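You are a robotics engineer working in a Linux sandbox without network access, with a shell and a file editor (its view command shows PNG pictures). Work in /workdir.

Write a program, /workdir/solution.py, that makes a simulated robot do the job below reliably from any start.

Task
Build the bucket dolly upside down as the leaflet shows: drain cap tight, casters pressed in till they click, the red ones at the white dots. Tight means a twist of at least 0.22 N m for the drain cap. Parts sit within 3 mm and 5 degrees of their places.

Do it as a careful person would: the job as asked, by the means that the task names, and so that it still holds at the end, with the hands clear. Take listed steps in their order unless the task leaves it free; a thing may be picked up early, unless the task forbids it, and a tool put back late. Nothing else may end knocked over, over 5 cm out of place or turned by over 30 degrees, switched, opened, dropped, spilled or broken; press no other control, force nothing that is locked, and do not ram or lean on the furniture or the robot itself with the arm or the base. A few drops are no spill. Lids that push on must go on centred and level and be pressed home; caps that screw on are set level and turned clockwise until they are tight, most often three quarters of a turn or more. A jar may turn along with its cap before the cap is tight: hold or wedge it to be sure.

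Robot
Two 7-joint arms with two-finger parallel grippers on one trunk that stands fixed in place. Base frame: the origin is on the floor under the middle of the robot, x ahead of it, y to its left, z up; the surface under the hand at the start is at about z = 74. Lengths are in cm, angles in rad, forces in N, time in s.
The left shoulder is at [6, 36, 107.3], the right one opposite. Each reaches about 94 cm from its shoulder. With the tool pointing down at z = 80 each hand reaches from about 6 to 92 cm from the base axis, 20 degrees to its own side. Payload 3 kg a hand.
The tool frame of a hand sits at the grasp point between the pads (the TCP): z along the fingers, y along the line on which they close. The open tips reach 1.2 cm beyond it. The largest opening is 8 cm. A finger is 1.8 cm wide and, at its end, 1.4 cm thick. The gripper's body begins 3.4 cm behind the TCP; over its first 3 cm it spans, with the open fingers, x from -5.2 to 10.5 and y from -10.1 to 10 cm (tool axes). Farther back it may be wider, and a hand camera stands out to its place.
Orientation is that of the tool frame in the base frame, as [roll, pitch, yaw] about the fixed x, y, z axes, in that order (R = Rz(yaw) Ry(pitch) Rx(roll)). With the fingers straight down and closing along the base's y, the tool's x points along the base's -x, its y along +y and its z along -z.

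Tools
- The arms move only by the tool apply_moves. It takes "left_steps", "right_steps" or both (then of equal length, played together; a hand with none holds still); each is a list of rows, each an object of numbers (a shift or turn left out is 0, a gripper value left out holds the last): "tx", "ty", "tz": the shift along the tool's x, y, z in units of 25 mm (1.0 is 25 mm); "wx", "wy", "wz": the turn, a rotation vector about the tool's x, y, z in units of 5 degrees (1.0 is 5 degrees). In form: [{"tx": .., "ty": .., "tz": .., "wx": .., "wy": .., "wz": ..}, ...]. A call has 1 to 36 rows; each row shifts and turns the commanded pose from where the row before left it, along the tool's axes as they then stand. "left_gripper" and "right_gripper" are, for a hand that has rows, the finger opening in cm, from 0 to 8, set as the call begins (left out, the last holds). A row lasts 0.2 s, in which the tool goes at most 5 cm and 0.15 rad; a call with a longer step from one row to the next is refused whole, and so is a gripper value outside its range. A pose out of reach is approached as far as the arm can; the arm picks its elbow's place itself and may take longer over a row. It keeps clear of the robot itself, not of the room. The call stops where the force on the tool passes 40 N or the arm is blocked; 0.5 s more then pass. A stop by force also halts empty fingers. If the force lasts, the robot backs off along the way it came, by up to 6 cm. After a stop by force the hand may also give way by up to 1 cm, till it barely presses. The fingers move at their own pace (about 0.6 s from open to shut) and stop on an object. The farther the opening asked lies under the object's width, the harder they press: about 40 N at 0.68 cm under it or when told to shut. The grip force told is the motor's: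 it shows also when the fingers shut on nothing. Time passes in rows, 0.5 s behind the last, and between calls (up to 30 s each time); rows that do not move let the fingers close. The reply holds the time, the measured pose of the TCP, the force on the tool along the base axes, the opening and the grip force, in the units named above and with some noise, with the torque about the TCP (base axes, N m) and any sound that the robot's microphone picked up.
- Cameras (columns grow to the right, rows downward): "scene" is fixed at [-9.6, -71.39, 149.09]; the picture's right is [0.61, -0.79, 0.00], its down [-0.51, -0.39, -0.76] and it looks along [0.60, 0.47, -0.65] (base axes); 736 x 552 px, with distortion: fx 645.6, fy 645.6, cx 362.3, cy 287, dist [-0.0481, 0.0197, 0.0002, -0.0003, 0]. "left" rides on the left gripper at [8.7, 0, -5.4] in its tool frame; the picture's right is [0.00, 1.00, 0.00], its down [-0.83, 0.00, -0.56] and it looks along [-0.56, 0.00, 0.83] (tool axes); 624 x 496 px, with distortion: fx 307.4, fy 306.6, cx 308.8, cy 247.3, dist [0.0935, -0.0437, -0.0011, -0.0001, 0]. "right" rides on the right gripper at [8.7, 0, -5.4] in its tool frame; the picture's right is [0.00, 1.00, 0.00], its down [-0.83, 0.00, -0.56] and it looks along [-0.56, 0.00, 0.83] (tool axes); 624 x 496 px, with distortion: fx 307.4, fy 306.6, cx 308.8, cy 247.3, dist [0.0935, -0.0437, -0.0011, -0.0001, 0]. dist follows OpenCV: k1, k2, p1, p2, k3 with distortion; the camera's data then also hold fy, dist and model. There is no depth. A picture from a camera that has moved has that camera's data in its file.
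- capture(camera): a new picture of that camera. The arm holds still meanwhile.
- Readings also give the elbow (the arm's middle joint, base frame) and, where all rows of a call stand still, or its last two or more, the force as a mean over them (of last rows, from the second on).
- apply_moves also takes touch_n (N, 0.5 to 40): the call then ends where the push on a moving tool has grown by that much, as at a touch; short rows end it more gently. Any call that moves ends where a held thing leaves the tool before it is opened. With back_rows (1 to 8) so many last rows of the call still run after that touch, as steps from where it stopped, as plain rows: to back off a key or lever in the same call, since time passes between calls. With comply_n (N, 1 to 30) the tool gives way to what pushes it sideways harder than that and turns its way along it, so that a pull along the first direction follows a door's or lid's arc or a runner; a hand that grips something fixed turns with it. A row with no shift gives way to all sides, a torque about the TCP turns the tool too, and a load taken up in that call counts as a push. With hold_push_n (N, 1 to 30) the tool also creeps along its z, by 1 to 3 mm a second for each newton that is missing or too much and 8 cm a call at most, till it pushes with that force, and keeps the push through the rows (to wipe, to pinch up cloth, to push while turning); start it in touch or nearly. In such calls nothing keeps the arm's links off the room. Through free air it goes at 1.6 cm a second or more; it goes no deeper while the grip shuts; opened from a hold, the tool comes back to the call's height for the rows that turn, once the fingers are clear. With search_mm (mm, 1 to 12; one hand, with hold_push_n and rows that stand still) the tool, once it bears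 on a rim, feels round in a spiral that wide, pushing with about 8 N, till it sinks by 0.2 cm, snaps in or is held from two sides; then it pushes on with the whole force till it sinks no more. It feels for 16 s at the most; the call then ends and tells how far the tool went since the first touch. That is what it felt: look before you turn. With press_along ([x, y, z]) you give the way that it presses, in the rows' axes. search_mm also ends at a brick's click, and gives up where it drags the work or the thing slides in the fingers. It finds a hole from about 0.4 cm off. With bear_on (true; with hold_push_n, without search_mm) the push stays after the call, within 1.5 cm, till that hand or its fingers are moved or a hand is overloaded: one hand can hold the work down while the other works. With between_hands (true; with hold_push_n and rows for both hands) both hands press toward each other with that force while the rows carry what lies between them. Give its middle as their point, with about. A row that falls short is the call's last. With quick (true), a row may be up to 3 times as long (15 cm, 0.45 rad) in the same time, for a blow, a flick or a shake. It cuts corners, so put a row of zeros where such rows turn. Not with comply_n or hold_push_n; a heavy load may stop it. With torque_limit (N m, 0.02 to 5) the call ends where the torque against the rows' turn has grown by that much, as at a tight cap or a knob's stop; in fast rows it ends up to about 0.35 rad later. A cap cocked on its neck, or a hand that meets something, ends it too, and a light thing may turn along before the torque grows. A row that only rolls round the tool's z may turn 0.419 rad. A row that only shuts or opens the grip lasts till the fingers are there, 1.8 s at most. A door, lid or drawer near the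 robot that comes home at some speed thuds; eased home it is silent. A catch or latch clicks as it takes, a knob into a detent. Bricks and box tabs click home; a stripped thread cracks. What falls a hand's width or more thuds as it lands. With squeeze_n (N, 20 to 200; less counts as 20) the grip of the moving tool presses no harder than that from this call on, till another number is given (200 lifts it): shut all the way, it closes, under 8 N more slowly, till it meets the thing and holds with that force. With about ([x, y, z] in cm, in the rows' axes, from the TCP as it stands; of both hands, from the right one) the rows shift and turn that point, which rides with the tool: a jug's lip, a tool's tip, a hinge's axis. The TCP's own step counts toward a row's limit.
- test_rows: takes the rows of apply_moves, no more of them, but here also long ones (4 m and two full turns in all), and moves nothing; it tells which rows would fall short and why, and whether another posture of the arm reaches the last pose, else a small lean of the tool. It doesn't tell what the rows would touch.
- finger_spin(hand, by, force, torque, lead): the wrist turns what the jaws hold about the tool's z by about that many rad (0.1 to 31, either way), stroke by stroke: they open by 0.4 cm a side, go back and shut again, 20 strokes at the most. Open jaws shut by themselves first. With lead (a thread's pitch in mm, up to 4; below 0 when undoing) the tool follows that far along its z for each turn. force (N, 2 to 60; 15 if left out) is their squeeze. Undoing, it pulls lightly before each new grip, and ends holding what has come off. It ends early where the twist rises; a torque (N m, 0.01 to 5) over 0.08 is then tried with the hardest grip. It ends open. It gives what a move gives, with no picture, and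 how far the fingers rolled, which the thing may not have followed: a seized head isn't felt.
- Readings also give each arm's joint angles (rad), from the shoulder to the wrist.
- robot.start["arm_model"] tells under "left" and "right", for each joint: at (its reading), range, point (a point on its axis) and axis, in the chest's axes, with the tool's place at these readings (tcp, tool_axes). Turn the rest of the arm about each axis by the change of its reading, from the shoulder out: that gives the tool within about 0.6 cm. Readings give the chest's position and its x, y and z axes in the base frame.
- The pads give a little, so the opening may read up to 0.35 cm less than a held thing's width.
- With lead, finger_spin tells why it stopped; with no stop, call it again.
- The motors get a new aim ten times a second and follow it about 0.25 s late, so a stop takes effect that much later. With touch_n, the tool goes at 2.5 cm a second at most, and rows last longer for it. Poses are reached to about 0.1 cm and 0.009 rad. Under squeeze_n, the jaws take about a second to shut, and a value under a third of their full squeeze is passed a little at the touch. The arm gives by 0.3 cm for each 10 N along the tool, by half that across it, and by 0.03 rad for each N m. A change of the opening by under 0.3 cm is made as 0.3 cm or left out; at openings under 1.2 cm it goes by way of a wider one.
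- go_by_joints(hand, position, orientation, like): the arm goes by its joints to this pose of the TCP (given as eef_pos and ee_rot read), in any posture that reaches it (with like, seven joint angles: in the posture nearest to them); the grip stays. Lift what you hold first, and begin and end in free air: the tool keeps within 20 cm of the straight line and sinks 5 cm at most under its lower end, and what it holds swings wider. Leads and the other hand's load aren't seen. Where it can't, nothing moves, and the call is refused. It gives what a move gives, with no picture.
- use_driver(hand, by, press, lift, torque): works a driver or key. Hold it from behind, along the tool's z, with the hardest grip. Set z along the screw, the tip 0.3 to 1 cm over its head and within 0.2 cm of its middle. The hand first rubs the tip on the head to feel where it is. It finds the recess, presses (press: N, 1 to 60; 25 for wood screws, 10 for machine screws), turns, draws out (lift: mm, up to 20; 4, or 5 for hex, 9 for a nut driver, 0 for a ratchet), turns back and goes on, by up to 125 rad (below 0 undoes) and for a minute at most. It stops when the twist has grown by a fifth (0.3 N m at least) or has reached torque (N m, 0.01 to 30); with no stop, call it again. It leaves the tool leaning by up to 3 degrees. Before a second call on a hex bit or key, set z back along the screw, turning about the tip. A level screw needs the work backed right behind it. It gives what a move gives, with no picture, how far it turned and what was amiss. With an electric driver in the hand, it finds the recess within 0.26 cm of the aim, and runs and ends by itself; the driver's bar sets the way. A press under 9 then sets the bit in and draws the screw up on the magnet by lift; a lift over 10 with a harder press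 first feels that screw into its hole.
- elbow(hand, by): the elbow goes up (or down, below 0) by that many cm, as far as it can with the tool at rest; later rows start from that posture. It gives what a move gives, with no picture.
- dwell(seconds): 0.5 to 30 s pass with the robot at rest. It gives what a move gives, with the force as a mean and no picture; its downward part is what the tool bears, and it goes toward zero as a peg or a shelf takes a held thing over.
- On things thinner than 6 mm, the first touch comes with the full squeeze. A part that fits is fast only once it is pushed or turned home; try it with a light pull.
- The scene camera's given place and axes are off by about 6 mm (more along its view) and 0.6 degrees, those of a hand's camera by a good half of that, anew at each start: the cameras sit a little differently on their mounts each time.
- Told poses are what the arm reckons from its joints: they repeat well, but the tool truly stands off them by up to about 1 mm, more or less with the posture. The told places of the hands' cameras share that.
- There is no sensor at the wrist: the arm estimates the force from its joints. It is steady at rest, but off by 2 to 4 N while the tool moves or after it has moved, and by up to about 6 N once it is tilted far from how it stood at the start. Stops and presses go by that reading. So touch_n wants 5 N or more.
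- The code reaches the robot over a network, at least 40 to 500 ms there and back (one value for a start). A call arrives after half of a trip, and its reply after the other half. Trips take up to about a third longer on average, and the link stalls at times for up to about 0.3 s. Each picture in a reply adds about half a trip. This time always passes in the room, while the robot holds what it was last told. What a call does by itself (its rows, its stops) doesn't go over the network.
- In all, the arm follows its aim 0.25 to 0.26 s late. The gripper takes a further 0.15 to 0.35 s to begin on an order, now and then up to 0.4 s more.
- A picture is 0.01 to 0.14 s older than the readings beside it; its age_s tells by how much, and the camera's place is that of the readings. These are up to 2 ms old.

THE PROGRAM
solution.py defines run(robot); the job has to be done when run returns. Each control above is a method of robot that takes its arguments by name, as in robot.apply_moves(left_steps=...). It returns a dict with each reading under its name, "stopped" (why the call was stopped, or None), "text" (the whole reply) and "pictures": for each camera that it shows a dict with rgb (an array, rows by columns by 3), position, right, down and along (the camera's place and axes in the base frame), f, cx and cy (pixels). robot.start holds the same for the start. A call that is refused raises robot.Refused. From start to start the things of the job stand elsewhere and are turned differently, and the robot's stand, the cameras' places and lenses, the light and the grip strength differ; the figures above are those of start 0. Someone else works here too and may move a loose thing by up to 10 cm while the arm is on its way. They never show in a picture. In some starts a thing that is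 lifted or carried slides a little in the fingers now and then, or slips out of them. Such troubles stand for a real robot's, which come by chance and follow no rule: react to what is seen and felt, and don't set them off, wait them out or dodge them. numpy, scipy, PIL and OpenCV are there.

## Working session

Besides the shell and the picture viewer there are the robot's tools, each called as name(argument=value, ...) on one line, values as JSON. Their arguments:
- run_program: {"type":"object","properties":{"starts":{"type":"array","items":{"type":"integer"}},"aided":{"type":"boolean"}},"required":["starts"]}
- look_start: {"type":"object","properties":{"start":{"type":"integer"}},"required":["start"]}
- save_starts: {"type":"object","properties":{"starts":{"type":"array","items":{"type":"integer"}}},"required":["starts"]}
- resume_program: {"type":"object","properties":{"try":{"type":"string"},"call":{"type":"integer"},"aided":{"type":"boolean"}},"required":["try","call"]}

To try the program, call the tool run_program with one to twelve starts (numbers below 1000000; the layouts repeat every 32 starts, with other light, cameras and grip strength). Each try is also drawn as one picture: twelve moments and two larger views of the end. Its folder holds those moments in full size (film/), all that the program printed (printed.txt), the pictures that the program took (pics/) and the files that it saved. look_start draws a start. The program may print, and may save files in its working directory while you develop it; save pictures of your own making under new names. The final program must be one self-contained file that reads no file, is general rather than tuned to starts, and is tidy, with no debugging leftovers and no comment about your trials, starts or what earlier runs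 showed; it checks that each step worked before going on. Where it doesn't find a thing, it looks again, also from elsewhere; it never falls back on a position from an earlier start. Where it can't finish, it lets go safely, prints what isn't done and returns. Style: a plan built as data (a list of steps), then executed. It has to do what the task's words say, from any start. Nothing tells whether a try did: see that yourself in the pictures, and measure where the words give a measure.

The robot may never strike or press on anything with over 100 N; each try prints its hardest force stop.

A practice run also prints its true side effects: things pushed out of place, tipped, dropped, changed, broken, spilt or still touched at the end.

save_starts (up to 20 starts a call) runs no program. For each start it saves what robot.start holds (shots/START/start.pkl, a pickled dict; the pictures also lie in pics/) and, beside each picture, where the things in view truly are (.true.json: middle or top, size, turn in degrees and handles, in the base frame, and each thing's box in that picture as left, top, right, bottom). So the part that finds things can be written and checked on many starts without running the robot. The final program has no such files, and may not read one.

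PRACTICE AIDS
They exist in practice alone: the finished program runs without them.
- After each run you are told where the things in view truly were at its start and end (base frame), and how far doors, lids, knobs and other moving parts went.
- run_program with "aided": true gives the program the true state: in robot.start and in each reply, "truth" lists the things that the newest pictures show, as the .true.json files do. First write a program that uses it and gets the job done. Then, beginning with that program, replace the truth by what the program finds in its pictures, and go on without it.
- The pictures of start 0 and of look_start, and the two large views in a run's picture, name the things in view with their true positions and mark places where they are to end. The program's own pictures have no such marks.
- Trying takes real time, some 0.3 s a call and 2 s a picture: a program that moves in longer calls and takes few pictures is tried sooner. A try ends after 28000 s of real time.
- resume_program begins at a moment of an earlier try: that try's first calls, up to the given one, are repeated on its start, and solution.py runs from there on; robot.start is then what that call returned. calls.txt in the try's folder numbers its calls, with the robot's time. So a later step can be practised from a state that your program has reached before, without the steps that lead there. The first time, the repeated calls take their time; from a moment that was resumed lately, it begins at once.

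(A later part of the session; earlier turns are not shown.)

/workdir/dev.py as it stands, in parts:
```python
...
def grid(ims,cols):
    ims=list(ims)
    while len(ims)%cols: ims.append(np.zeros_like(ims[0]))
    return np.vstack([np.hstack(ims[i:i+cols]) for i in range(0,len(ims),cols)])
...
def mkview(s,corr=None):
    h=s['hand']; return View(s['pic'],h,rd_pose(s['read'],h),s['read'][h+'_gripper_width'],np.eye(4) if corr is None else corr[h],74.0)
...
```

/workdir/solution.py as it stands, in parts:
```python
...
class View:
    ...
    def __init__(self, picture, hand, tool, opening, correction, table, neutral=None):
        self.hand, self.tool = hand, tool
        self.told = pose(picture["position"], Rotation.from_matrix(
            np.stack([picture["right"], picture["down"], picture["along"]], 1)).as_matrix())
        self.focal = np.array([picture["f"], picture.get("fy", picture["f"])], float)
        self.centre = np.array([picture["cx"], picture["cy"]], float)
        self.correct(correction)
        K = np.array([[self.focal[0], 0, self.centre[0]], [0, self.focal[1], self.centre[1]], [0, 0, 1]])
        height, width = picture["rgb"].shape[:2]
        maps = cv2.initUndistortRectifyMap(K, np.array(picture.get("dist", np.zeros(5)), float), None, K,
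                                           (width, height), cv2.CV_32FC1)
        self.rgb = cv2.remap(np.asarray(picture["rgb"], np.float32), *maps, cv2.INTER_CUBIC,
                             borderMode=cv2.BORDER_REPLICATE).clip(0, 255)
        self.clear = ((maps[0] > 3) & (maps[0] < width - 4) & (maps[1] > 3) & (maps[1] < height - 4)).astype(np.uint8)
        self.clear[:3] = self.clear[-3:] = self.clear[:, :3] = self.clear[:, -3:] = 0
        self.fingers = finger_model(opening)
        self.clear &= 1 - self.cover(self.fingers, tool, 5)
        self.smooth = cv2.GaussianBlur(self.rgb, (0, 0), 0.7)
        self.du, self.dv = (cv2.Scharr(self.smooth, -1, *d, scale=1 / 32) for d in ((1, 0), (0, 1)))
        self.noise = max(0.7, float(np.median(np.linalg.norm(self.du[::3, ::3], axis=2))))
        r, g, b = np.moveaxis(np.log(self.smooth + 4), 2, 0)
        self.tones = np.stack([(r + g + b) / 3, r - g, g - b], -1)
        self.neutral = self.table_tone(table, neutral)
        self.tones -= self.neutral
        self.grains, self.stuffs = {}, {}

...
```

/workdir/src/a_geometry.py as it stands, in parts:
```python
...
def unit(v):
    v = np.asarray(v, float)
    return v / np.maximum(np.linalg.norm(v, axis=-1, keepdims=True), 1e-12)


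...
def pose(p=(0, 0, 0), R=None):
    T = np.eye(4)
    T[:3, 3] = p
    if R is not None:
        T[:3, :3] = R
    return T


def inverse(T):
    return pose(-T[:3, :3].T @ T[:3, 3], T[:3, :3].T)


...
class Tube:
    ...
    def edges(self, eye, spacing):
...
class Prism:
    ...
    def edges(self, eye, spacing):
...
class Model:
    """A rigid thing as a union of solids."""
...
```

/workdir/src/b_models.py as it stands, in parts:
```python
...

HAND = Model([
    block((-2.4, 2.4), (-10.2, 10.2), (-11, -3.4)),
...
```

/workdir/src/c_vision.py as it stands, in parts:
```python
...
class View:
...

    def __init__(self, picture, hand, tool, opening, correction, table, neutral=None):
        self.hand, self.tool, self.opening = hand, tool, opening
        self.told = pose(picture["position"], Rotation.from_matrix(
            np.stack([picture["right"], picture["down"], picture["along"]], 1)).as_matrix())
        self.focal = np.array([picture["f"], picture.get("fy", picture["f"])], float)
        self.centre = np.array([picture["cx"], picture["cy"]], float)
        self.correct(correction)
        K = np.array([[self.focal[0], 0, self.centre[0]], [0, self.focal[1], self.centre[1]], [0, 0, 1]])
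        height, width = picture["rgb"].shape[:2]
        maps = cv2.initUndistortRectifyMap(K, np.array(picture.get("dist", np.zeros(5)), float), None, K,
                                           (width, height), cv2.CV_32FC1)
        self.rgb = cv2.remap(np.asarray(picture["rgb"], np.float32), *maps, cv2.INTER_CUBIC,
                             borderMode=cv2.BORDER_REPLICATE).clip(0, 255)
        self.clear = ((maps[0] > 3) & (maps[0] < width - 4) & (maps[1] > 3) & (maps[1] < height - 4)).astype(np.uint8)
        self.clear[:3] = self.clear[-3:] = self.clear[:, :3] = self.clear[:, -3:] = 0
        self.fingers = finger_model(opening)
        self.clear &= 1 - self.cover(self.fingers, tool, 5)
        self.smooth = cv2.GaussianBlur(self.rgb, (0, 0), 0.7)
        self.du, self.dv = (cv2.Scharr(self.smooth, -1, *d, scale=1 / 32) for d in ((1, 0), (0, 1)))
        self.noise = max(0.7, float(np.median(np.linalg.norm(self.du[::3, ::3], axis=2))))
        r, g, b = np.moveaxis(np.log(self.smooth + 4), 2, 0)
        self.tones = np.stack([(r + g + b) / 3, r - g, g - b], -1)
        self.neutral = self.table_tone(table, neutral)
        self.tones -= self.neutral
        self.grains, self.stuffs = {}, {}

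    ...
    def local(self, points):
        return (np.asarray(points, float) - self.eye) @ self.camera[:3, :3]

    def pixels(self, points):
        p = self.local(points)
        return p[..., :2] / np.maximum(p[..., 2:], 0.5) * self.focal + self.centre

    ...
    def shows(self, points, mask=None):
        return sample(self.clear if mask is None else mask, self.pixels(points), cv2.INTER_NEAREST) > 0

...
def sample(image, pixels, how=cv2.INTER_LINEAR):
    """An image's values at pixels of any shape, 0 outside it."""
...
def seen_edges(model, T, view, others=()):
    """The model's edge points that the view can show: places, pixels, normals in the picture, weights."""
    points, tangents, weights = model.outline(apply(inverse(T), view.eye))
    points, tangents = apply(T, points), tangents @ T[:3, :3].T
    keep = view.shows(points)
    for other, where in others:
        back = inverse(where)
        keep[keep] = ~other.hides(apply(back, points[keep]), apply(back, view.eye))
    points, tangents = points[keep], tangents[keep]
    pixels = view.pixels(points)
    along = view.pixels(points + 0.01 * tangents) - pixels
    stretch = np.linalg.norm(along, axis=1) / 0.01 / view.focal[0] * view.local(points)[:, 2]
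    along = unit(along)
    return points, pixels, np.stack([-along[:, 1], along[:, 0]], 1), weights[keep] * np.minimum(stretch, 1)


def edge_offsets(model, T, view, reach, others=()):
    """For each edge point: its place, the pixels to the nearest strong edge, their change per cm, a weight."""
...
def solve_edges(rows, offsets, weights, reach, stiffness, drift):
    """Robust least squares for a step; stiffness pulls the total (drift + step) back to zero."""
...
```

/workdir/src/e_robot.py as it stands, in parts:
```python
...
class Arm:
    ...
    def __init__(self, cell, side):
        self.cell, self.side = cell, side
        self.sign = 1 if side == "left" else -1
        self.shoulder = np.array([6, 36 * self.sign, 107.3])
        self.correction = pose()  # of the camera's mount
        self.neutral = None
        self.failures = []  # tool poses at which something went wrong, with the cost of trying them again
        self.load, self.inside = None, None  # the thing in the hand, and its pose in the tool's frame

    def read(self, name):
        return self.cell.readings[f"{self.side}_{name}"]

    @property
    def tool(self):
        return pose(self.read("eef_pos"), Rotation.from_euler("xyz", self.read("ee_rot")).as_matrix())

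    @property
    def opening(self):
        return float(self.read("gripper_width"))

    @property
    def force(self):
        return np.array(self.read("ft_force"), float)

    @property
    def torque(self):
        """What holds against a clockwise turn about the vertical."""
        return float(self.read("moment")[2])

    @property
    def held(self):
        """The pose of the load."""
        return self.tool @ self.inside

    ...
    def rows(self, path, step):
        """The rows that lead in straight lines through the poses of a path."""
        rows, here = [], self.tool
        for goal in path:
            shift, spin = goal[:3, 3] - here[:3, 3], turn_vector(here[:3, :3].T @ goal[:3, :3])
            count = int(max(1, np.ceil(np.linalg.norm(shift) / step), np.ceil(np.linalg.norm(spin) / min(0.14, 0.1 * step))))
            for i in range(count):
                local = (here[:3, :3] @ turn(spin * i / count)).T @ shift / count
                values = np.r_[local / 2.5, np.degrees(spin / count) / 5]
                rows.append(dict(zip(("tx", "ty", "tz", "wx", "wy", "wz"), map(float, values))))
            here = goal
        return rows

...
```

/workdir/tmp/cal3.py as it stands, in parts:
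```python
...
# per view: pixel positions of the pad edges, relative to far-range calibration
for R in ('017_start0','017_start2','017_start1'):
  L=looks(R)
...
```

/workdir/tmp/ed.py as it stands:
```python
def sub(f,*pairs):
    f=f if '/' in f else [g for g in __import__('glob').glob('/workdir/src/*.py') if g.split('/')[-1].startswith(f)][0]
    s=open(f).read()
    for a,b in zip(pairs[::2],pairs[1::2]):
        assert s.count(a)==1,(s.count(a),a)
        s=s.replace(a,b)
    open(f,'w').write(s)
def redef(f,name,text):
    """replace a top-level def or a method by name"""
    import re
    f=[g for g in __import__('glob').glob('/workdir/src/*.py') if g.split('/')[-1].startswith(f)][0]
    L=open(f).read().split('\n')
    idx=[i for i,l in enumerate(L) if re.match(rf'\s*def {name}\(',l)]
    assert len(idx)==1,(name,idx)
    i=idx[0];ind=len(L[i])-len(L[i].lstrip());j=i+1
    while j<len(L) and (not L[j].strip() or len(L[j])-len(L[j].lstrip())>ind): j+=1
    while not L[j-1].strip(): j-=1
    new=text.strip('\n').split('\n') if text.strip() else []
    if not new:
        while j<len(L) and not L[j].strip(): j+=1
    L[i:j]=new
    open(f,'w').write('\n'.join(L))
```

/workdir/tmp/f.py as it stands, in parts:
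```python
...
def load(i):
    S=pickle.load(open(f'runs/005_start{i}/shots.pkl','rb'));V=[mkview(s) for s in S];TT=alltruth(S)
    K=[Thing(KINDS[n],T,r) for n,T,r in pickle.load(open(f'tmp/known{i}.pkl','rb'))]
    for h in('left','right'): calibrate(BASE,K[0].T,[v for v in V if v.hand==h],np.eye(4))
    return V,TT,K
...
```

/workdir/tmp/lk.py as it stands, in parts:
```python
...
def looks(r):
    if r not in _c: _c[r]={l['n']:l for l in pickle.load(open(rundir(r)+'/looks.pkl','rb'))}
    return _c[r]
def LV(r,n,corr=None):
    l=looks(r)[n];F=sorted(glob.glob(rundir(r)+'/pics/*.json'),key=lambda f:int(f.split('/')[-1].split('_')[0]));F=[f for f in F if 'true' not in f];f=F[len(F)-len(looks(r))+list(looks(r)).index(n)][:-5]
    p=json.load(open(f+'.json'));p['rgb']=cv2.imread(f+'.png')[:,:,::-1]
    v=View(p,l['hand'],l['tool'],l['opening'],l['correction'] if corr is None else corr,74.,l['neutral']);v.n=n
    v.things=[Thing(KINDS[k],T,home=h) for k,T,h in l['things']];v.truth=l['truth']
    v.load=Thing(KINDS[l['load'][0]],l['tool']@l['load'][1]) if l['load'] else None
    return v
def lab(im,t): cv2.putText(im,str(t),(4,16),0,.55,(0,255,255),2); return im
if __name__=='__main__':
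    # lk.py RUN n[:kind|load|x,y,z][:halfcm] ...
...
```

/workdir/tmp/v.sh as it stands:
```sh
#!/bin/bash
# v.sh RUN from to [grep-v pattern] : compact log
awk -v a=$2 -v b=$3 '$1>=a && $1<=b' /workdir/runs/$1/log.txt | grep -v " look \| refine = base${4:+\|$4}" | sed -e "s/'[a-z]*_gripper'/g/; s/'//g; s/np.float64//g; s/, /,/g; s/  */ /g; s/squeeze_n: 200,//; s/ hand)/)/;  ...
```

```bash
cd /workdir; grep -n "carry_out\|MISHAP" runs/017_start2/log.txt | cut -c1-120 | head -30; W=200 tmp/v.sh 017_start2 75 150 "take: \|enter: \|regard_load: \|sighted = \|refit\|aim =" | sed -e 's/ up\[-\?0.0,-\?0.0,1.0\]//' | head -90
```

```text
130:  87   MISHAP the left hand does not reach [ 70.   4. 104.]
231: 149  carry_out: ===== strainer into the drain  real 409s cpu 139s
269: 169  carry_out: ===== gasket over the drain  real 454s cpu 141s
318: 205    MISHAP the right hand does not reach [ 73. -62. 104.]
319: 205  carry_out: ===== gasket over the drain  real 516s cpu 145s
361: 241   MISHAP no gasket is to be seen
362: 241  carry_out: ===== gasket over the drain  real 567s cpu 149s
380: 257    MISHAP the right hand does not reach [ 73. -62. 104.]
381: 257  carry_out: ===== gasket over the drain  real 593s cpu 150s
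423: 293   MISHAP no gasket is to be seen
424: 293  carry_out: ===== gasket over the drain  real 649s cpu 155s
442: 309    MISHAP the right hand does not reach [ 73. -62. 104.]
443: 309  carry_out: ===== gasket over the drain  real 674s cpu 156s
485: 345   MISHAP no gasket is to be seen
486: 345  carry_out: ===== gasket over the drain  real 727s cpu 160s
504: 361    MISHAP the right hand does not reach [ 73. -62. 104.]
 75 refine = red caster r0.29 [72.29,27.89,76.81] up[-0.23,0.66,0.72] yaw104.0 TRUTH d[0.41,-1.51,0.64] tilt5 yaw-73.0 moved [ 0.94 0.75 -1.98] [12.6 -2.7 6.6]
 75 examine = None
 75 find_all = red caster [71. 32. 80.]r0.25
 75 examine: red caster r0.25 [71.35,27.14,78.8] up[-0.11,0.82,0.56] yaw104.1 TRUTH d[0.03,-1.77,1.73] tilt5 yaw-73.0
 76 . l2 {g: 8.0} p[70.65,31.86,91.45] F[1.0,0.8,-0.2] Mz-0.03 w7.99 t227.9 
 78 . l15 {g: 8.0} p[68.11,31.68,91.23] F[1.2,0.7,-1.5] Mz-0.06 w7.99 t232.7 q[2.2,-0.9,-1.9,1.9,-1.0,1.1,0.7] 
 80 . l19 {g: 8.0} p[70.41,31.34,91.4] F[-1.3,-0.7,-0.2] Mz-0.14 w7.99 t238.4 q[2.2,-1.0,-1.8,1.8,-1.3,1.3,-1.3] 
 81 refine = red caster r0.28 [72.61,27.01,79.2] up[-0.3,0.87,0.39] yaw98.9 TRUTH d[0.58,-1.92,1.23] tilt5 yaw-73.0 moved [ 1.26 -0.13 0.4 ] [-9.3 -9.1 7.5]
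 81 examine = None
 82 . l15 {g: 8.0} p[51.86,34.02,103.67] F[2.4,0.4,-0.4] Mz-0.09 w7.99 t245.8 q[1.6,-0.7,-1.3,2.2,-0.7,1.5,0.0] 
 84 . l7 {g: 8.0} p[75.93,31.02,103.51] F[1.5,-1.1,0.4] Mz0.03 w7.99 t249.2 q[2.7,-1.0,-2.0,1.0,-0.9,1.8,-0.2] 
 86 . l8 {g: 8.0} p[72.75,15.12,103.54] F[1.4,0.4,-0.1] Mz0.01 w7.99 t252.3 q[2.9,-1.2,-1.6,1.0,-1.2,2.0,0.1] left hand OOR: row 5 (row 5: joint 1 at its end (1 is at the shoulder); short by 3.8 cm an
 87 . l4 {g: 8.0} p[72.68,14.97,103.55] F[1.6,0.7,0.9] Mz-0.03 w7.99 t253.6 q[2.9,-1.2,-1.6,1.0,-1.2,2.0,0.1] left hand OOR: row 1 (row 1: joint 1 at its end (1 is at the shoulder); short by 3.7 cm an
 87 MISHAP the left hand does not reach [ 70. 4. 104.]
 88 . l10 {g: 8.0} p[48.9,44.92,103.59] F[0.9,1.3,0.0] Mz0.1 w7.99 t256.6 q[1.5,-1.4,-1.2,2.2,-1.0,1.9,0.7] 
 90 . l7 {g: 8.0} p[73.11,41.97,103.64] F[-0.7,0.6,-1.3] Mz0.08 w7.99 t260.0 q[2.3,-1.3,-1.5,1.2,-1.2,2.0,0.4] 
 92 . l8 {g: 8.0} p[73.12,14.02,103.53] F[0.3,1.6,-1.1] Mz0.02 w7.99 t264.0 q[2.9,-1.3,-1.6,0.9,-1.1,1.9,0.7] left hand OOR: row 7 (row 7: joint 1 at its end (1 is at the shoulder); short by 1.8 cm an
 93 . l2 {g: 8.0} p[73.0,13.56,103.57] F[-1.2,0.0,0.1] Mz-0.06 w7.99 t266.0 left hand OOR: row 1 (row 1: joint 1 at its end (1 is at the shoulder); short by 1.7 cm and 0.0 rad) 
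 94 . l12 {g: 8.0} p[51.83,56.05,103.4] F[0.8,-0.4,0.5] Mz0.1 w7.99 t269.7 q[1.4,-1.4,-1.3,2.0,-1.1,1.9,1.0] 
 96 . l7 {g: 8.0} p[75.84,52.96,103.6] F[-0.5,1.0,0.3] Mz0.03 w7.99 t273.4 q[2.4,-1.3,-1.6,0.8,-1.2,2.0,0.7] 
 98 . l8 {g: 8.0} p[75.76,22.84,103.53] F[0.2,0.4,-0.9] Mz-0.05 w7.99 t276.8 q[2.6,-1.3,-1.6,1.0,-1.1,1.8,1.2] 
 100 . l7 {g: 8.0} p[51.92,26.18,103.49] F[-1.0,1.7,0.0] Mz0.08 w7.99 t280.0 q[1.9,-1.4,-1.3,2.2,-1.0,1.7,1.6] 
 102 . l12 p[20.05,57.94,112.11] F[0.3,-0.6,0.1] Mz-0.04 w7.99 t285.0 q[0.2,-1.5,-0.7,2.7,-0.7,1.8,-0.1] 
 103 . r15 {g: 8.0} p[51.7,-8.91,103.59] F[0.0,0.8,0.8] Mz-0.22 w7.99 t289.1 q[-1.4,-0.5,1.7,1.9,0.5,1.4,-0.4] 
 105 . r6 {g: 8.0} p[73.12,-10.16,103.64] F[1.0,0.3,0.2] Mz-0.2 w7.99 t292.2 q[-2.4,-1.0,2.2,0.8,0.7,1.8,-0.5] 
 107 . r8 {g: 8.0} p[75.86,-41.01,103.58] F[-0.1,0.5,0.0] Mz-0.17 w7.99 t295.6 q[-2.6,-1.0,2.0,1.1,0.6,1.6,-1.0] 
 109 . r7 {g: 8.0} p[51.92,-40.95,103.75] F[0.1,0.7,0.7] Mz-0.06 w7.99 t298.9 q[-1.5,-0.6,1.3,2.2,0.4,1.3,-1.0] 
 110 find_floor = base r0.57 [62.98,-5.79,74.01] yaw-0.0 
 110 find_leaflet = leaflet r0.57 [87.33,-2.11,73.96] yaw14.1 
 111 . r10 p[20.05,-58.05,112.04] F[2.9,0.2,0.0] Mz-0.07 w7.99 t306.6 q[-1.5,-1.1,0.3,2.7,0.3,1.4,-1.3] 
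 112 . l23 {g: 8.0} p[65.7,-4.14,98.13] F[0.5,2.1,-0.6] Mz-0.05 w7.99 t313.0 q[0.9,0.6,-0.4,1.5,-0.0,0.9,-2.0] 
 114 . l19 {g: 8.0} p[55.86,-1.79,96.92] F[1.8,0.5,-0.2] Mz0.04 w7.99 t319.4 q[1.3,0.4,-0.7,1.9,0.3,0.9,-0.1] 
 116 . l15 {g: 8.0} p[61.58,-8.39,98.28] F[0.7,-0.2,1.1] Mz0.1 w7.99 t324.2 q[1.2,0.7,-0.7,1.5,0.8,1.2,1.3] 
 118 . l3 {g: 8.0} p[62.76,-6.13,90.71] F[0.0,-0.3,-2.2] Mz-0.01 w7.99 t326.7 q[1.1,0.8,-0.7,1.5,0.8,1.1,1.2] 
 120 . l15 {g: 8.0} p[59.84,-3.96,90.33] F[1.6,1.7,0.6] Mz-0.02 w7.99 t331.6 q[1.1,0.6,-0.6,1.7,0.4,0.9,-0.1] 
 122 . l19 {g: 8.0} p[63.32,-5.58,90.79] F[-0.4,0.4,0.6] Mz-0.06 w7.99 t337.2 q[0.9,0.6,-0.3,1.6,-0.1,0.8,-1.9] 
 123 calibrate = [63.03,-6.06,74.01] yaw0.2 C[ 0.23 0.14 -0.33] [-0.27 0.14 0.15] [0.76 0.75 0.75 0.75 0.76 0.73]
 124 . l23 p[19.79,57.87,112.06] F[0.8,-1.2,0.0] Mz-0.07 w7.99 t345.3 q[-0.1,-1.3,-0.6,2.7,-0.6,1.6,-0.3] 
 125 . r23 {g: 8.0} p[65.88,-7.81,98.32] F[1.3,-0.7,-0.7] Mz-0.09 w7.99 t351.1 q[-1.7,-0.6,2.1,1.8,0.4,0.9,-2.4] 
 127 . r19 {g: 8.0} p[56.0,-10.08,97.01] F[2.3,-0.2,1.1] Mz-0.14 w7.99 t356.7 q[-1.4,-0.8,1.7,2.1,0.9,1.1,-0.6] 
 129 . r15 {g: 8.0} p[61.44,-3.34,98.28] F[1.0,1.3,-0.6] Mz-0.04 w7.99 t361.6 q[-1.7,-0.9,1.8,1.7,1.1,1.5,0.9] 
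 131 . r3 {g: 8.0} p[62.89,-5.75,90.71] F[1.4,-0.1,-1.0] Mz-0.09 w7.99 t364.0 q[-1.8,-1.0,1.9,1.7,1.2,1.4,0.8] 
 133 . r15 {g: 8.0} p[59.8,-7.87,90.24] F[2.1,1.5,0.8] Mz-0.11 w7.99 t368.8 q[-1.6,-0.9,1.9,1.9,1.0,1.1,-0.6] 
 135 . r19 {g: 8.0} p[63.41,-6.26,90.86] F[1.7,0.7,-0.6] Mz-0.26 w7.99 t374.4 q[-1.7,-0.8,2.1,1.9,0.6,0.7,-2.5] 
 136 calibrate = [62.97,-5.85,74.05] yaw0.1 C[0.13 0.03 0.31] [ 0.04 -0.3 0.04] [0.72 0.76 0.66 0.59 0.72 0.73 0.73 0.74 0.72 0.66]
 136 find_leaflet = leaflet r0.58 [87.4,-2.09,73.96] yaw13.9 
 136 find_floor = caster rack r0.53 [64.08,24.92,74.0] yaw-0.0 
 136 find_floor = sleeve rack r0.87 [64.04,-29.34,74.0] yaw-180.0 
 136 find_all = bumper [ 50. -41. 75.]r0.80 [ 52. -54. 75.]r0.80 [ 70. -51. 75.]r0.79 [ 69. -38. 75.]r0.74 [ 62. -48. 75.]r0.73
 136 find_all = gasket [ 91. -29. 74.]r0.82
 136 find_all = drain cap [ 76. -40. 76.]r0.78
 136 find_all = red caster [51. 14. 77.]r0.58 [70. 34. 79.]r0.42
 136 examine: red caster r0.42 [70.19,35.74,74.23] up[0.13,-0.58,0.8] yaw106.1 TRUTH d[-0.19,0.95,0.42] tilt5 yaw-73.0
 137 . r23 p[19.86,-58.02,111.98] F[1.7,-0.7,0.0] Mz-0.1 w7.99 t397.4 q[-1.5,-1.1,0.4,2.7,0.3,1.5,-1.4] 
 138 . l19 {g: 8.0} p[70.3,34.2,90.06] F[0.1,0.3,-0.5] Mz-0.08 w7.99 t402.5 q[0.8,0.6,-0.8,1.9,0.3,0.7,-2.2] 
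 140 . l19 {g: 8.0} p[67.95,34.35,89.91] F[-0.1,1.3,0.4] Mz-0.08 w7.99 t408.1 q[0.9,0.7,-1.0,1.9,0.8,1.0,-0.4] 
 142 . l15 {g: 8.0} p[70.44,34.73,90.15] F[-0.1,-0.3,-0.2] Mz0.12 w7.99 t412.9 q[0.8,0.8,-1.1,1.8,1.1,1.2,0.9] 
 143 refine = red caster r0.40 [70.05,35.8,74.35] up[0.14,-0.59,0.8] yaw108.7 TRUTH d[-0.31,0.96,0.52] tilt5 yaw-73.0 moved [-0.14 0.06 0.12] [ 0.8 -0.4 2.2]
 143 examine = red caster r0.39 [70.11,35.68,74.23] up[0.13,-0.57,0.81] yaw108.2 TRUTH d[-0.29,0.93,0.44] tilt5 yaw-73.0
 143 find_all = sleeve [ 52. -26. 75.]r0.82 [ 79. -34. 76.]r0.78 [ 58. -38. 75.]r0.77 [ 60. -56. 75.]r0.75 [ 47. -30. 75.]r0.60
 143 find_all = strainer [ 86. -26. 75.]r0.51
 143 find_all = grey caster [69. 20. 79.]r0.51 [64. 29. 79.]r0.50 [47. 28. 76.]r0.42
 143 examine: grey caster r0.42 [48.52,23.87,76.01] up[0.0,1.0,-0.05] yaw179.8 TRUTH d[0.07,-0.09,0.27] tilt91 yaw180.0
 144 . l7 {g: 8.0} p[47.26,28.7,87.12] F[1.3,1.1,0.9] Mz0.0 w7.99 t441.6 q[1.7,0.5,-1.5,2.6,1.1,0.8,0.8] 
 146 . l16 {g: 8.0} p[47.58,28.23,87.19] F[1.8,1.2,-0.1] Mz-0.01 w7.99 t446.7 q[1.5,0.4,-1.3,2.5,0.6,0.9,-0.2] 
 148 . l16 {g: 8.0} p[47.28,28.02,87.21] F[1.3,1.2,-1.1] Mz-0.05 w7.99 t451.8 q[1.7,0.2,-1.4,2.6,-0.0,0.5,-1.2] 
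 149 refine = grey caster r0.73 [48.53,23.91,75.59] up[-0.0,1.0,-0.02] yaw-179.9 TRUTH d[0.05,-0.05,-0.02] tilt91 yaw180.0 moved [ 0.01 0.04 -0.42] [ 1.8 -0.6 0.3]
 149 examine = grey caster r0.73 [48.53,23.91,75.5] up[-0.0,1.0,-0.0] yaw-179.7 TRUTH d[0.04,-0.05,-0.0] tilt91 yaw180.0
 149 seek: [(bumper,0),(gasket,0),(drain cap,0),(red caster,0),(sleeve,0),(strainer,0),(grey caster,0)]
 149 lay_out: =====
 149 carry_out: ===== strainer into the drain real 409s cpu 139s
 149 sighted: strainer at [ 85.8 -26. 75.2] right cost 1.4 w2.60/3.90 lean 11,11 -> base [63. -5.9 78. ]
 150 . l15 p[19.85,57.93,111.97] F[0.3,-1.0,-0.5] Mz-0.08 w7.99 t470.9 q[1.5,1.1,-2.7,2.7,0.4,1.5,-1.5] 
```

```bash
cd /workdir; W=230 tmp/v.sh 017_start2 169 200 "take: \|enter: \|regard_load: \|sighted = \|refit\|aim =" | sed -e 's/ up\[-\?0.0,-\?0.0,1.0\]//' | head -40; cat runs/017_start2/printed.txt | tail; python3 tmp/lk.py 017_start2 139:70,34,79:7:n 141:70,34,79:7:n 143:70,34,79:7:n 171:gasket:6
```

```text
 169 . r5 p[63.02,-5.87,84.97] F[1.0,0.0,0.3] Mz-0.1 w0.0 t518.1 q[-1.9,-0.8,2.3,1.8,0.8,0.9,-1.6] 
 169 tamp = True
 169 carry_out: ===== gasket over the drain real 454s cpu 141s
 169 sighted: gasket at [ 90.7 -28.8 74.4] right cost 9.7 w0.67/1.97 lean 22,22 -> table [ 42. -19.5 74. ]
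 170 . r17 {g: 1.97} p[87.51,-27.86,81.77] F[3.0,-0.4,0.3] Mz-0.15 w2.0 t523.1 q[-2.6,-1.2,2.5,1.2,0.8,0.6,-3.3] 
 171 refine = gasket r0.84 [90.49,-28.99,73.98] yaw-6.2 TRUTH d[-0.1,-0.09,-0.02] tilt0 yaw104.0 moved [-0.15 -0.23 -0.02] [ 0. -0. 0.]
 171 locate = True gasket r0.84 [90.48,-29.0,74.0] yaw-6.2 TRUTH d[-0.11,-0.1,-0.0] tilt0 yaw104.0
 172 . r5 {g: 1.97} p[90.21,-30.83,77.22] F[1.5,-0.2,-0.3] Mz-0.22 w2.0 t526.1 q[-2.7,-1.4,2.4,0.9,0.9,0.7,-3.3] 
 173 . r6 {touch_n: 8} p[90.26,-30.81,75.8] F[2.6,-0.5,1.3] Mz-0.17 w2.0 t528.5 
 174 . r1 {g: 0.0} p[90.23,-30.84,75.78] F[1.8,-0.5,1.3] Mz-0.16 w0.63 t530.0 
 174 set_down: 
 175 . r8 {touch_n: 20} p[90.18,-30.86,78.82] F[2.9,-0.7,-1.4] Mz-0.06 w0.59 t532.6 
 176 . r24 p[40.2,-18.99,78.95] F[1.2,-1.2,-0.8] Mz-0.13 w0.59 t538.5 q[-1.2,-1.0,1.9,2.5,1.0,0.9,-1.4] 
 177 . r1 p[40.23,-19.01,79.13] F[-0.2,-1.1,1.2] Mz-0.08 w0.59 t539.7 
 178 . r27 {touch_n: 7} p[40.23,-18.86,75.48] F[-1.5,-0.7,6.4] Mz-0.22 w0.59 t546.1 
 179 . r1 p[40.25,-18.86,75.49] F[1.1,-0.4,1.4] Mz-0.18 w0.59 t547.3 
 180 . r1 {g: 1.97} p[40.24,-18.87,75.5] F[1.2,-0.9,1.6] Mz-0.19 w2.0 t548.7 
 181 . r5 p[40.24,-18.88,78.95] F[1.0,-1.2,0.1] Mz-0.29 w2.0 t550.6 q[-1.2,-1.0,1.9,2.5,1.0,0.9,-1.4] heard: thud heard: thud
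 182 . r5 p[43.07,-16.12,81.75] F[0.7,-0.3,1.0] Mz-0.17 w2.0 t552.9 q[-1.2,-1.0,1.9,2.4,0.9,1.0,-1.3] 
 183 refine = gasket r0.04 [41.0,-19.53,74.09] yaw-122.6 moved [-0.99 -0.03 0.09] [ 0. -0. -17.6]
 183 locate = False gasket r0.84 [42.0,-19.5,74.0] yaw-105.0 
 183 seek: [(gasket,1)]
 184 . r18 {g: 8.0} p[33.93,-14.83,95.05] F[1.4,0.6,0.2] Mz-0.12 w7.99 t558.7 q[-0.6,-1.2,1.3,2.7,1.2,1.4,0.3] 
 186 . r17 {g: 8.0} p[42.04,-28.74,95.06] F[1.7,0.1,1.4] Mz-0.13 w7.99 t564.0 q[-0.8,-0.7,1.1,2.7,0.8,0.9,-2.0] 
 188 . r15 {g: 8.0} p[45.74,-19.54,96.71] F[2.3,-0.2,-0.3] Mz-0.25 w7.99 t568.9 q[-0.5,-0.5,1.1,2.7,0.6,0.5,-3.1] 
 189 find_all = gasket 
 190 . r27 p[20.15,-58.15,111.93] F[0.9,0.7,0.7] Mz-0.12 w7.99 t576.2 q[-1.6,-1.1,0.4,2.7,0.4,1.5,-1.4] 
 191 . l11 {g: 8.0} p[51.84,33.98,103.64] F[-0.2,-1.8,-0.6] Mz0.0 w7.99 t579.5 q[1.6,1.0,-1.8,2.2,0.8,1.5,-1.2] 
 193 . l7 {g: 8.0} p[75.89,30.98,103.57] F[0.6,0.5,-0.3] Mz-0.04 w7.99 t582.7 q[0.7,1.1,-1.3,1.0,0.9,1.8,-0.9] 
 195 . l8 {g: 8.0} p[70.48,3.64,103.55] F[0.6,0.9,-0.5] Mz0.0 w7.99 t586.4 q[0.9,1.1,-1.2,0.7,0.9,1.9,-0.4] 
 197 . l6 {g: 8.0} p[51.86,3.91,103.58] F[-0.5,2.0,0.3] Mz-0.14 w7.99 t589.5 q[1.8,1.0,-1.6,1.8,0.8,1.7,-0.6] 
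 199 . l16 p[20.07,58.06,112.27] F[0.1,-0.1,0.1] Mz0.05 w7.99 t594.5 q[1.5,1.1,-2.7,2.7,0.4,1.5,-1.5] 
 200 . r11 {g: 8.0} p[51.86,-30.99,103.6] F[0.5,1.0,0.1] Mz-0.05 w7.99 t597.8 q[-1.6,-1.1,1.3,2.2,1.0,1.8,-0.1] 
Mishap: the left hand does not reach [ 70.   4. 104.].
Mishap: the left hand does not reach [ 73.  12. 104.].
Mishap: the right hand does not reach [ 73. -62. 104.].
Mishap: no gasket is to be seen.
Mishap: the right hand does not reach [ 73. -62. 104.].
Mishap: no gasket is to be seen.
Mishap: the right hand does not reach [ 73. -62. 104.].
Mishap: no gasket is to be seen.
Mishap: the right hand does not reach [ 73. -62. 104.].
Not done: gasket over the drain; drain cap screwed tight; bumper over socket 1; bumper over socket 2; bumper over socket 3; bumper over socket 4; bumper over socket 5; sleeve into socket 1; sleeve into socket 2; sleeve into socket 3; sleeve into socket 4; sleeve into socket 5; red caster into socket 3; red caster into socket 4; grey caster into socket 1; grey caster into socket 2; grey caster into socket 5
```

View /workdir/tmp/a.png

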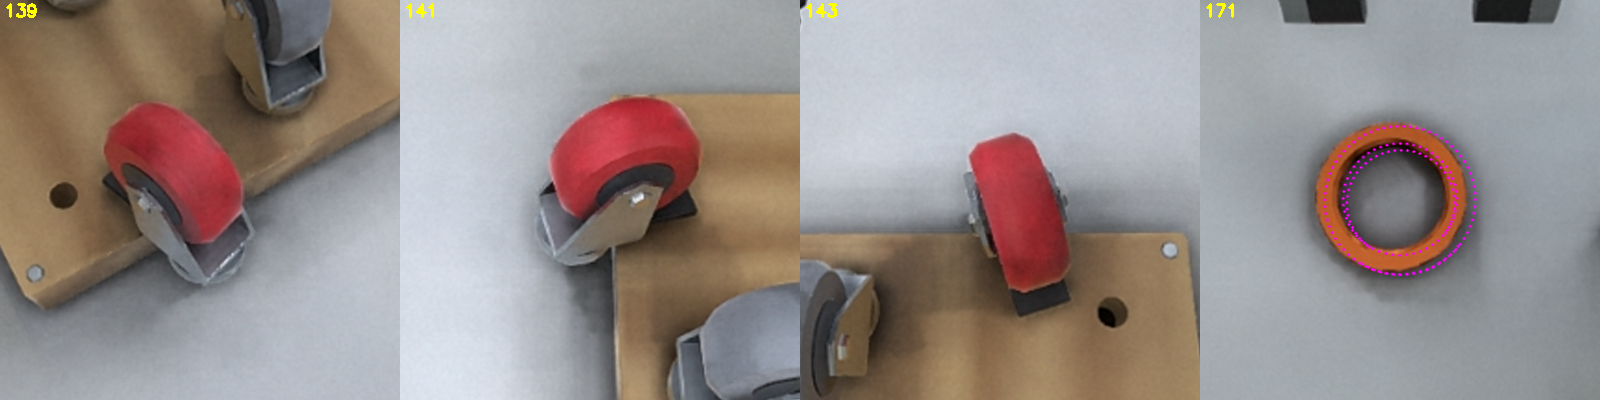

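```bash
cd /workdir; cat > tmp/top.py <<'E'
import sys; sys.path.insert(0,'/workdir/tmp')
from lk import *
def mosaic(V,s=4,z=74.):
    x0,x1,y0,y1=20,115,-100,90
    Xg,Yg=np.meshgrid(np.arange(x1,x0,-1/s),np.arange(y1,y0,-1/s),indexing='ij');P=np.stack([Xg,Yg,0*Xg+z],-1)
    best=np.zeros(Xg.shape);im=np.zeros(Xg.shape+(3,),np.uint8)
    for v in V:
        w=v.shows(P)*unit(v.eye-P)[...,2]*(v.local(P)[...,2]>1);m=w>best;best[m]=w[m];im[m]=sample(v.rgb,v.pixels(P))[m][:,::-1]
    for x in range(20,x1,10): k=int((x1-x)*s);cv2.line(im,(0,k),(8,k),(0,0,255));cv2.putText(im,str(x),(10,k+4),0,.4,(0,0,255))
    for y in range(-90,y1,10): k=int((y1-y)*s);cv2.line(im,(k,0),(k,8),(0,0,255));cv2.putText(im,str(y),(k-8,20),0,.4,(0,0,255))
    return im
if __name__=='__main__':
    ims=[]
    for k in range(12):
        S=pickle.load(open(f'runs/005_start{k}/shots.pkl','rb'))
        ims.append(lab(mosaic([mkview(s) for s in S],2.7),k))
    cv2.imwrite('tmp/a.png',grid(ims,3))
E
OMP_NUM_THREADS=1 python3 tmp/top.py
```

```text
(no output)
```

View /workdir/tmp/a.png

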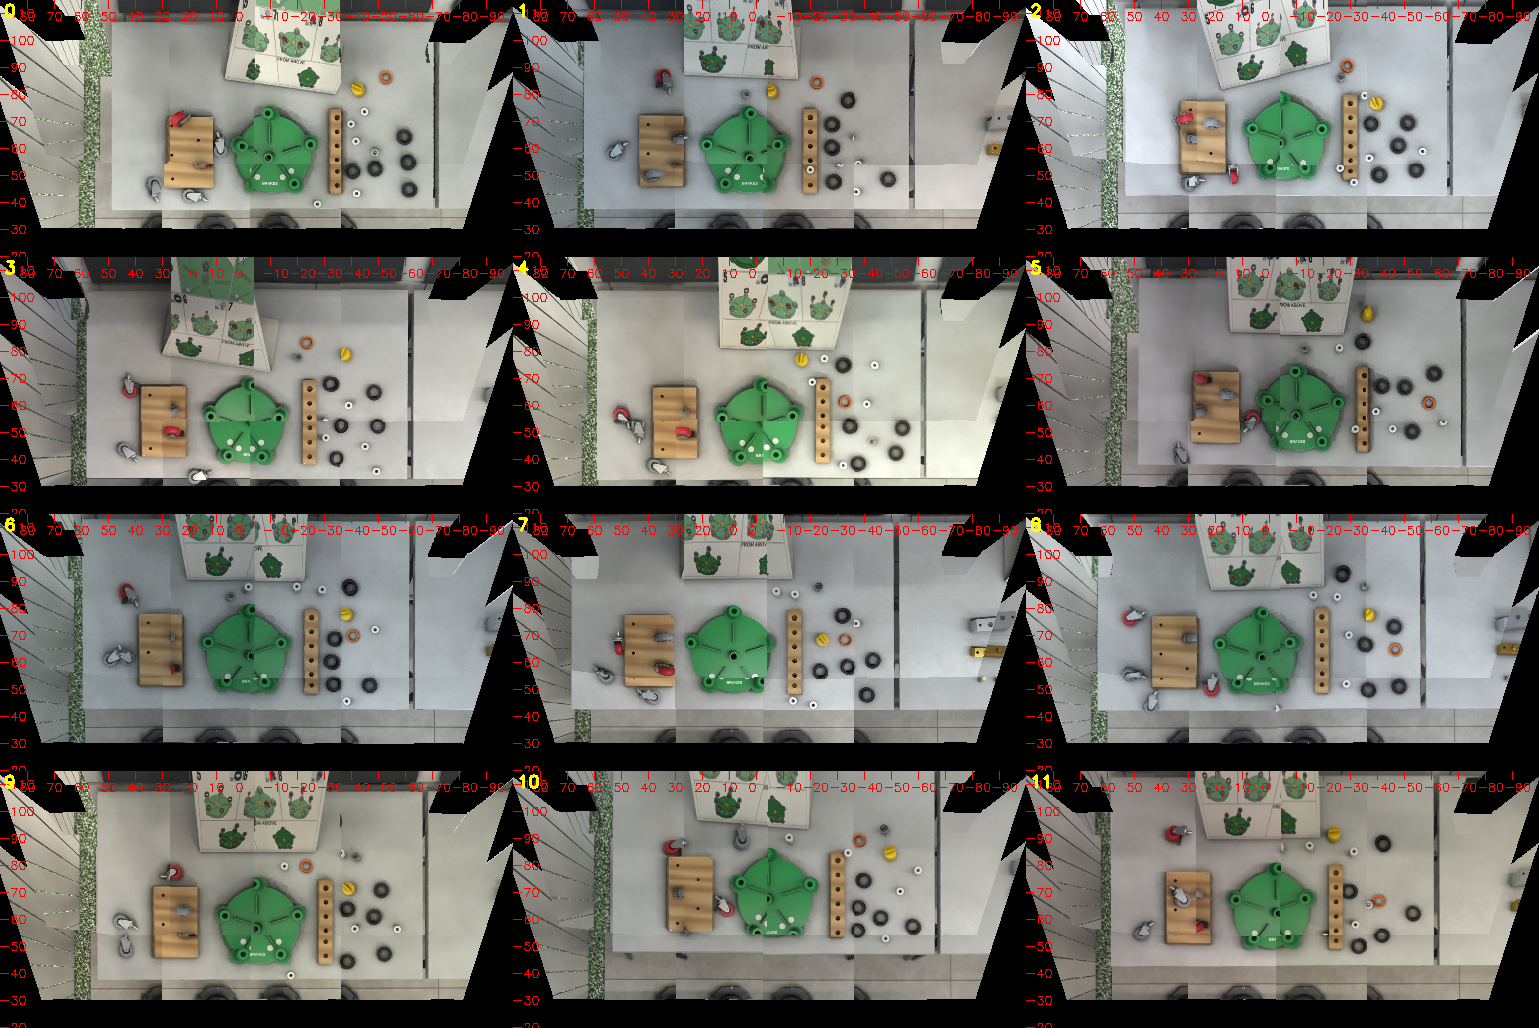

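```bash
cd /workdir
python3 - <<'E'
import glob,json
for k in range(32):
    D={}
    for f in glob.glob(f'/workdir/shots/{k}/pics/*.true.json'):
        j=json.load(open(f)); j=j if isinstance(j,list) else j.get('things',j)
        for t in j:
            if 'caster' in t['name'] and 'sleeve' not in t['name'] and 'rack' not in t['name']: D[tuple(t['centre'])]=t
    print(k,' '.join(f"{t['name'][0]}{t['tilt']}@{t['centre'][2]}" for t in D.values() if not (t['tilt']==0 or 89<=t['tilt']<=92 and t['centre'][2]<75.6)),end=' | ')
E
cat tmp/find.py
```

```text
0 b14@78.8 | 1  | 2 b102@76.8 b5@78.3 | 3  | 4  | 5  | 6 p120@77.2 | 7 b102@76.8 | 8  | 9  | 10 p8@78.3 | 11 p91@78.3 | 12 b14@78.8 | 13  | 14  | 15  | 16  | 17 p8@78.3 | 18 p8@78.3 b5@78.3 | 19  | 20 p55@78.4 | 21  | 22 b6@78.3 | 23  | 24  | 25 b5@78.3 | 26  | 27  | 28  | 29 b100@76.3 b14@78.8 | 30  | 31 p55@78.4 b107@76.2 | import sys; sys.path.insert(0,'.')
from dev import *
NAMES={'bumper':'rubber bumper','sleeve':'caster sleeve','strainer':'drain strainer','gasket':'drain gasket','drain cap':'drain cap','grey caster':'plain caster','red caster':'braked caster'}
for i in map(int,sys.argv[1:]):
    S=pickle.load(open(f'runs/005_start{i}/shots.pkl','rb'));V=[mkview(s) for s in S];TT=alltruth(S)
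    known=[];t0=time.time()
    b=search(K_BASE,colour_spots(K_BASE,V,[77.5],[],1)[0],V,[74],K_BASE.usual)
    T=max((b.T@pose(R=R) for R in spins(5)),key=lambda T:support(BASE,T,V));T[2,3]=74
    for h in('left','right'): T2,C=calibrate(BASE,T,[v for v in V if v.hand==h],np.eye(4))
    known=[Thing(K_BASE,T2)]
    for kind in FLOORS[1:]:
        c=[search(kind,s,V,[74],kind.usual,[k.solid for k in known]) for s in colour_spots(kind,V,[74+kind.anchor[2]],known,1 if kind is K_CASTER_RACK else 3)]
        b=max(c,key=lambda t:t.rating);b=max((rated(kind,fit(kind.model,b.T@pose(d*X),V,SEATED,(5,3,2),[k.solid for k in known]),V,[k.solid for k in known]) for d in (-10,-5,0,5,10)),key=lambda t:t.rating);known.append(b)
        if abs(turn_vector(b.T[:3,:3])[2])>1.57: b.T=b.T@pose(R=turn(np.pi*Z))
    t1=time.time()
    VV=[v for v in V if abs(v.eye[1])<30]
    b=max((rated(K_LEAFLET,fit(LEAFLET,L,VV,SEATED,(8,5,3,2)),VV) for L in shape_spots(K_LEAFLET,VV,K_LEAFLET.usual,lambda p:74+0*p[:,0],5,((T[0,3]+22,T[0,3]+46),(-30,30)),1.3)),key=lambda t:t.rating);known.append(b)
    print(i,T2[:2,3],[((k.T-T2)[:3,3].round(1).tolist(),round(k.rating,2)) for k in known[1:]],round(t1-t0),round(time.time()-t1))
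    for kind,n in((K_BUMPER,5),(K_GASKET,1),(K_CAP,1),(K_RED,2),(K_SLEEVE,5),(K_STRAINER,1),(K_GREY,3)):
        t0=time.time();F=find_all(kind,V,known,74.,n+1);nx=F[n:];F=F[:n];known+=F
        tr=[t for t in TT if t['name']==NAMES[kind.name]]
        cen=lambda f:apply(f.T,[1.55 if kind is K_RED else 1.25,0,4.45]) if kind in(K_RED,K_GREY) else f.middle
        e=[min([np.linalg.norm(cen(f)-t['centre']) for f in F]+[99]) for t in tr]
        bad=max(e+[0])>.8 or len(F)<n
        if bad or kind in (K_SLEEVE,K_STRAINER,K_GREY): print('  ',kind.name,np.array([f.rating for f in F+nx]),'%.1f'%max(e+[0]),'BAD' if bad else '','%ds'%(time.time()-t0),end=';')
    print()
    pickle.dump([(k.kind.name,k.T,k.rating) for k in known],open(f'tmp/known{i}.pkl','wb'))
```

```bash
cd /workdir; cat > /tmp/e1.py <<'E'
import sys; sys.path.insert(0,'/workdir/tmp')
from ed import *
sub('b','''HAND = Model([''','''class Pads:
    """Those edges of the wide open fingers' pads that stand out in every picture."""

    LINES = np.array([[(0.87, 4.93, -0.45), (0.87, 4.93, 0.85)], [(0.87, 4.15, 0.99), (0.87, 4.8, 0.99)],
                      [(-0.87, 4.15, -0.57), (-0.87, 4.7, -0.57)], [(-0.7, 4.79, -0.57), (0.7, 4.79, -0.57)]])

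    def outline(self, eye):
        starts, ends = np.moveaxis(np.concatenate([self.LINES, self.LINES * (1, -1, 1)]), 1, 0)
        points = np.linspace(starts, ends, 6).reshape(-1, 3)
        return points, np.tile(unit(ends - starts), (6, 1)), np.ones(len(points))


PADS = Pads()
HAND = Model([''')
sub('c','self.hand, self.tool, self.opening = hand, tool, opening','self.hand, self.tool = hand, tool',
'    keep = view.shows(points)\n','    keep = view.shows(points) | (model is PADS)\n')
s=open('/workdir/src/c_vision.py').read()+'''

def finger_offset(views):
    """Where the calibrated views, taken with open fingers, show these to be in the tool's frame."""
    shift = np.zeros(3)
    for reach in (8, 8, 5, 3, 2, 1.5):
        found = [edge_offsets(PADS, view.tool @ pose(shift), view, reach) for view in views]
        slopes = np.concatenate([edges[2] @ view.tool[:3, :3] for edges, view in zip(found, views)])
        offsets, weights = (np.concatenate([edges[i] for edges in found]) for i in (1, 3))
        shift = shift + solve_edges(slopes, offsets, weights, reach, np.full(3, 25.0), shift)
    return pose(shift)
'''
open('/workdir/src/c_vision.py','w').write(s)
sub('e','''        self.correction = pose()  # of the camera's mount
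''','''        self.correction, self.offset = pose(), pose()  # how the camera and the fingers stand off their told places
''','''    @property
    def tool(self):
        return pose(self.read("eef_pos"), Rotation.from_euler("xyz", self.read("ee_rot")).as_matrix())
''','''    @property
    def told(self):
        return pose(self.read("eef_pos"), Rotation.from_euler("xyz", self.read("ee_rot")).as_matrix())

    @property
    def tool(self):
        return self.told @ self.offset

    @property
    def wound(self):
        """Whether the upper arm has drifted round, toward the ends of its joints."""
        _, pitch, twist = self.read("joint angles")[:3]
        return abs(twist) > 1.5 and abs(pitch) > 0.45
''','''        rows, here = [], self.tool
        for goal in path:
''','''        rows, here = [], self.told
        for goal in np.array(path) @ inverse(self.offset):
''')
E
python3 /tmp/e1.py
cat > tmp/cal4.py <<'E'
import sys; sys.path.insert(0,'/workdir/tmp')
from lk import *
OFF={}
for R,lo,hi in (('017_start0',0,44),('017_start2',110,136),('017_start1',0,31),('016_start0',0,44)):
  L=looks(R)
  for hand in ('right','left'):
    ns=[n for n in L if L[n]['hand']==hand and lo<=n<=hi and L[n]['opening']>7.9]
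    c=L[[n for n in L if L[n]['hand']==hand][-1]]['correction']
    if np.allclose(c,np.eye(4)): continue
    V=[LV(R,n,c) for n in ns];d=OFF[R,hand]=finger_offset(V)
    _,o,_,w=zip(*(edge_offsets(PADS,v.tool@d,v,2) for v in V));o,w=np.array(o).reshape(-1,8),np.array(w).reshape(-1,8)
    print(R,hand,len(V),d[:3,3],(o*w).sum(0)/w.sum(0),w.mean(0).round(1))
pickle.dump(OFF,open('tmp/off.pkl','wb'))
E
OMP_NUM_THREADS=1 python3 tmp/cal4.py
```

```text
017_start0 right 10 [ 0.03 -0.03 -0.01] [ 0.05  0.72 -1.    0.16  0.34 -0.83  0.62 -0.03] [0.8 0.8 0.9 0.5 0.9 0.9 0.8 0.6]
017_start0 left 10 [-0.03  0.1  -0.02] [ 0.15  0.78 -0.92  0.25 -0.64 -0.5   0.99 -0.06] [0.7 0.7 0.7 0.4 0.7 0.8 0.7 0.4]
017_start2 right 7 [-0.01  0.06  0.02] [ 0.86  0.14 -0.93  0.26  0.08 -0.58  0.3  -0.82] [0.8 0.8 0.9 0.4 0.9 0.7 0.7 0.4]
017_start2 left 6 [-0.07  0.05  0.05] [-0.73 -0.39 -0.34  0.71 -0.64  0.07 -0.4  -0.32] [0.5 0.7 0.5 0.4 0.5 0.6 0.5 0.2]
017_start1 left 10 [-0.05  0.09 -0.07] [-0.2   1.07 -0.67  0.76 -0.27 -0.78  0.61 -0.45] [0.6 0.6 0.6 0.3 0.4 0.6 0.7 0.4]
016_start0 right 6 [ 0.01 -0.05 -0.03] [-0.38  1.06 -0.65  0.18 -0.36 -0.43  1.11 -0.26] [0.9 0.8 0.7 0.5 0.9 0.8 0.9 0.6]
016_start0 left 13 [-0.02  0.05 -0.03] [ 0.05  0.64 -0.53  0.12 -0.35 -0.2   0.44 -0.36] [0.9 0.8 0.6 0.5 0.6 0.8 0.7 0.5]
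```

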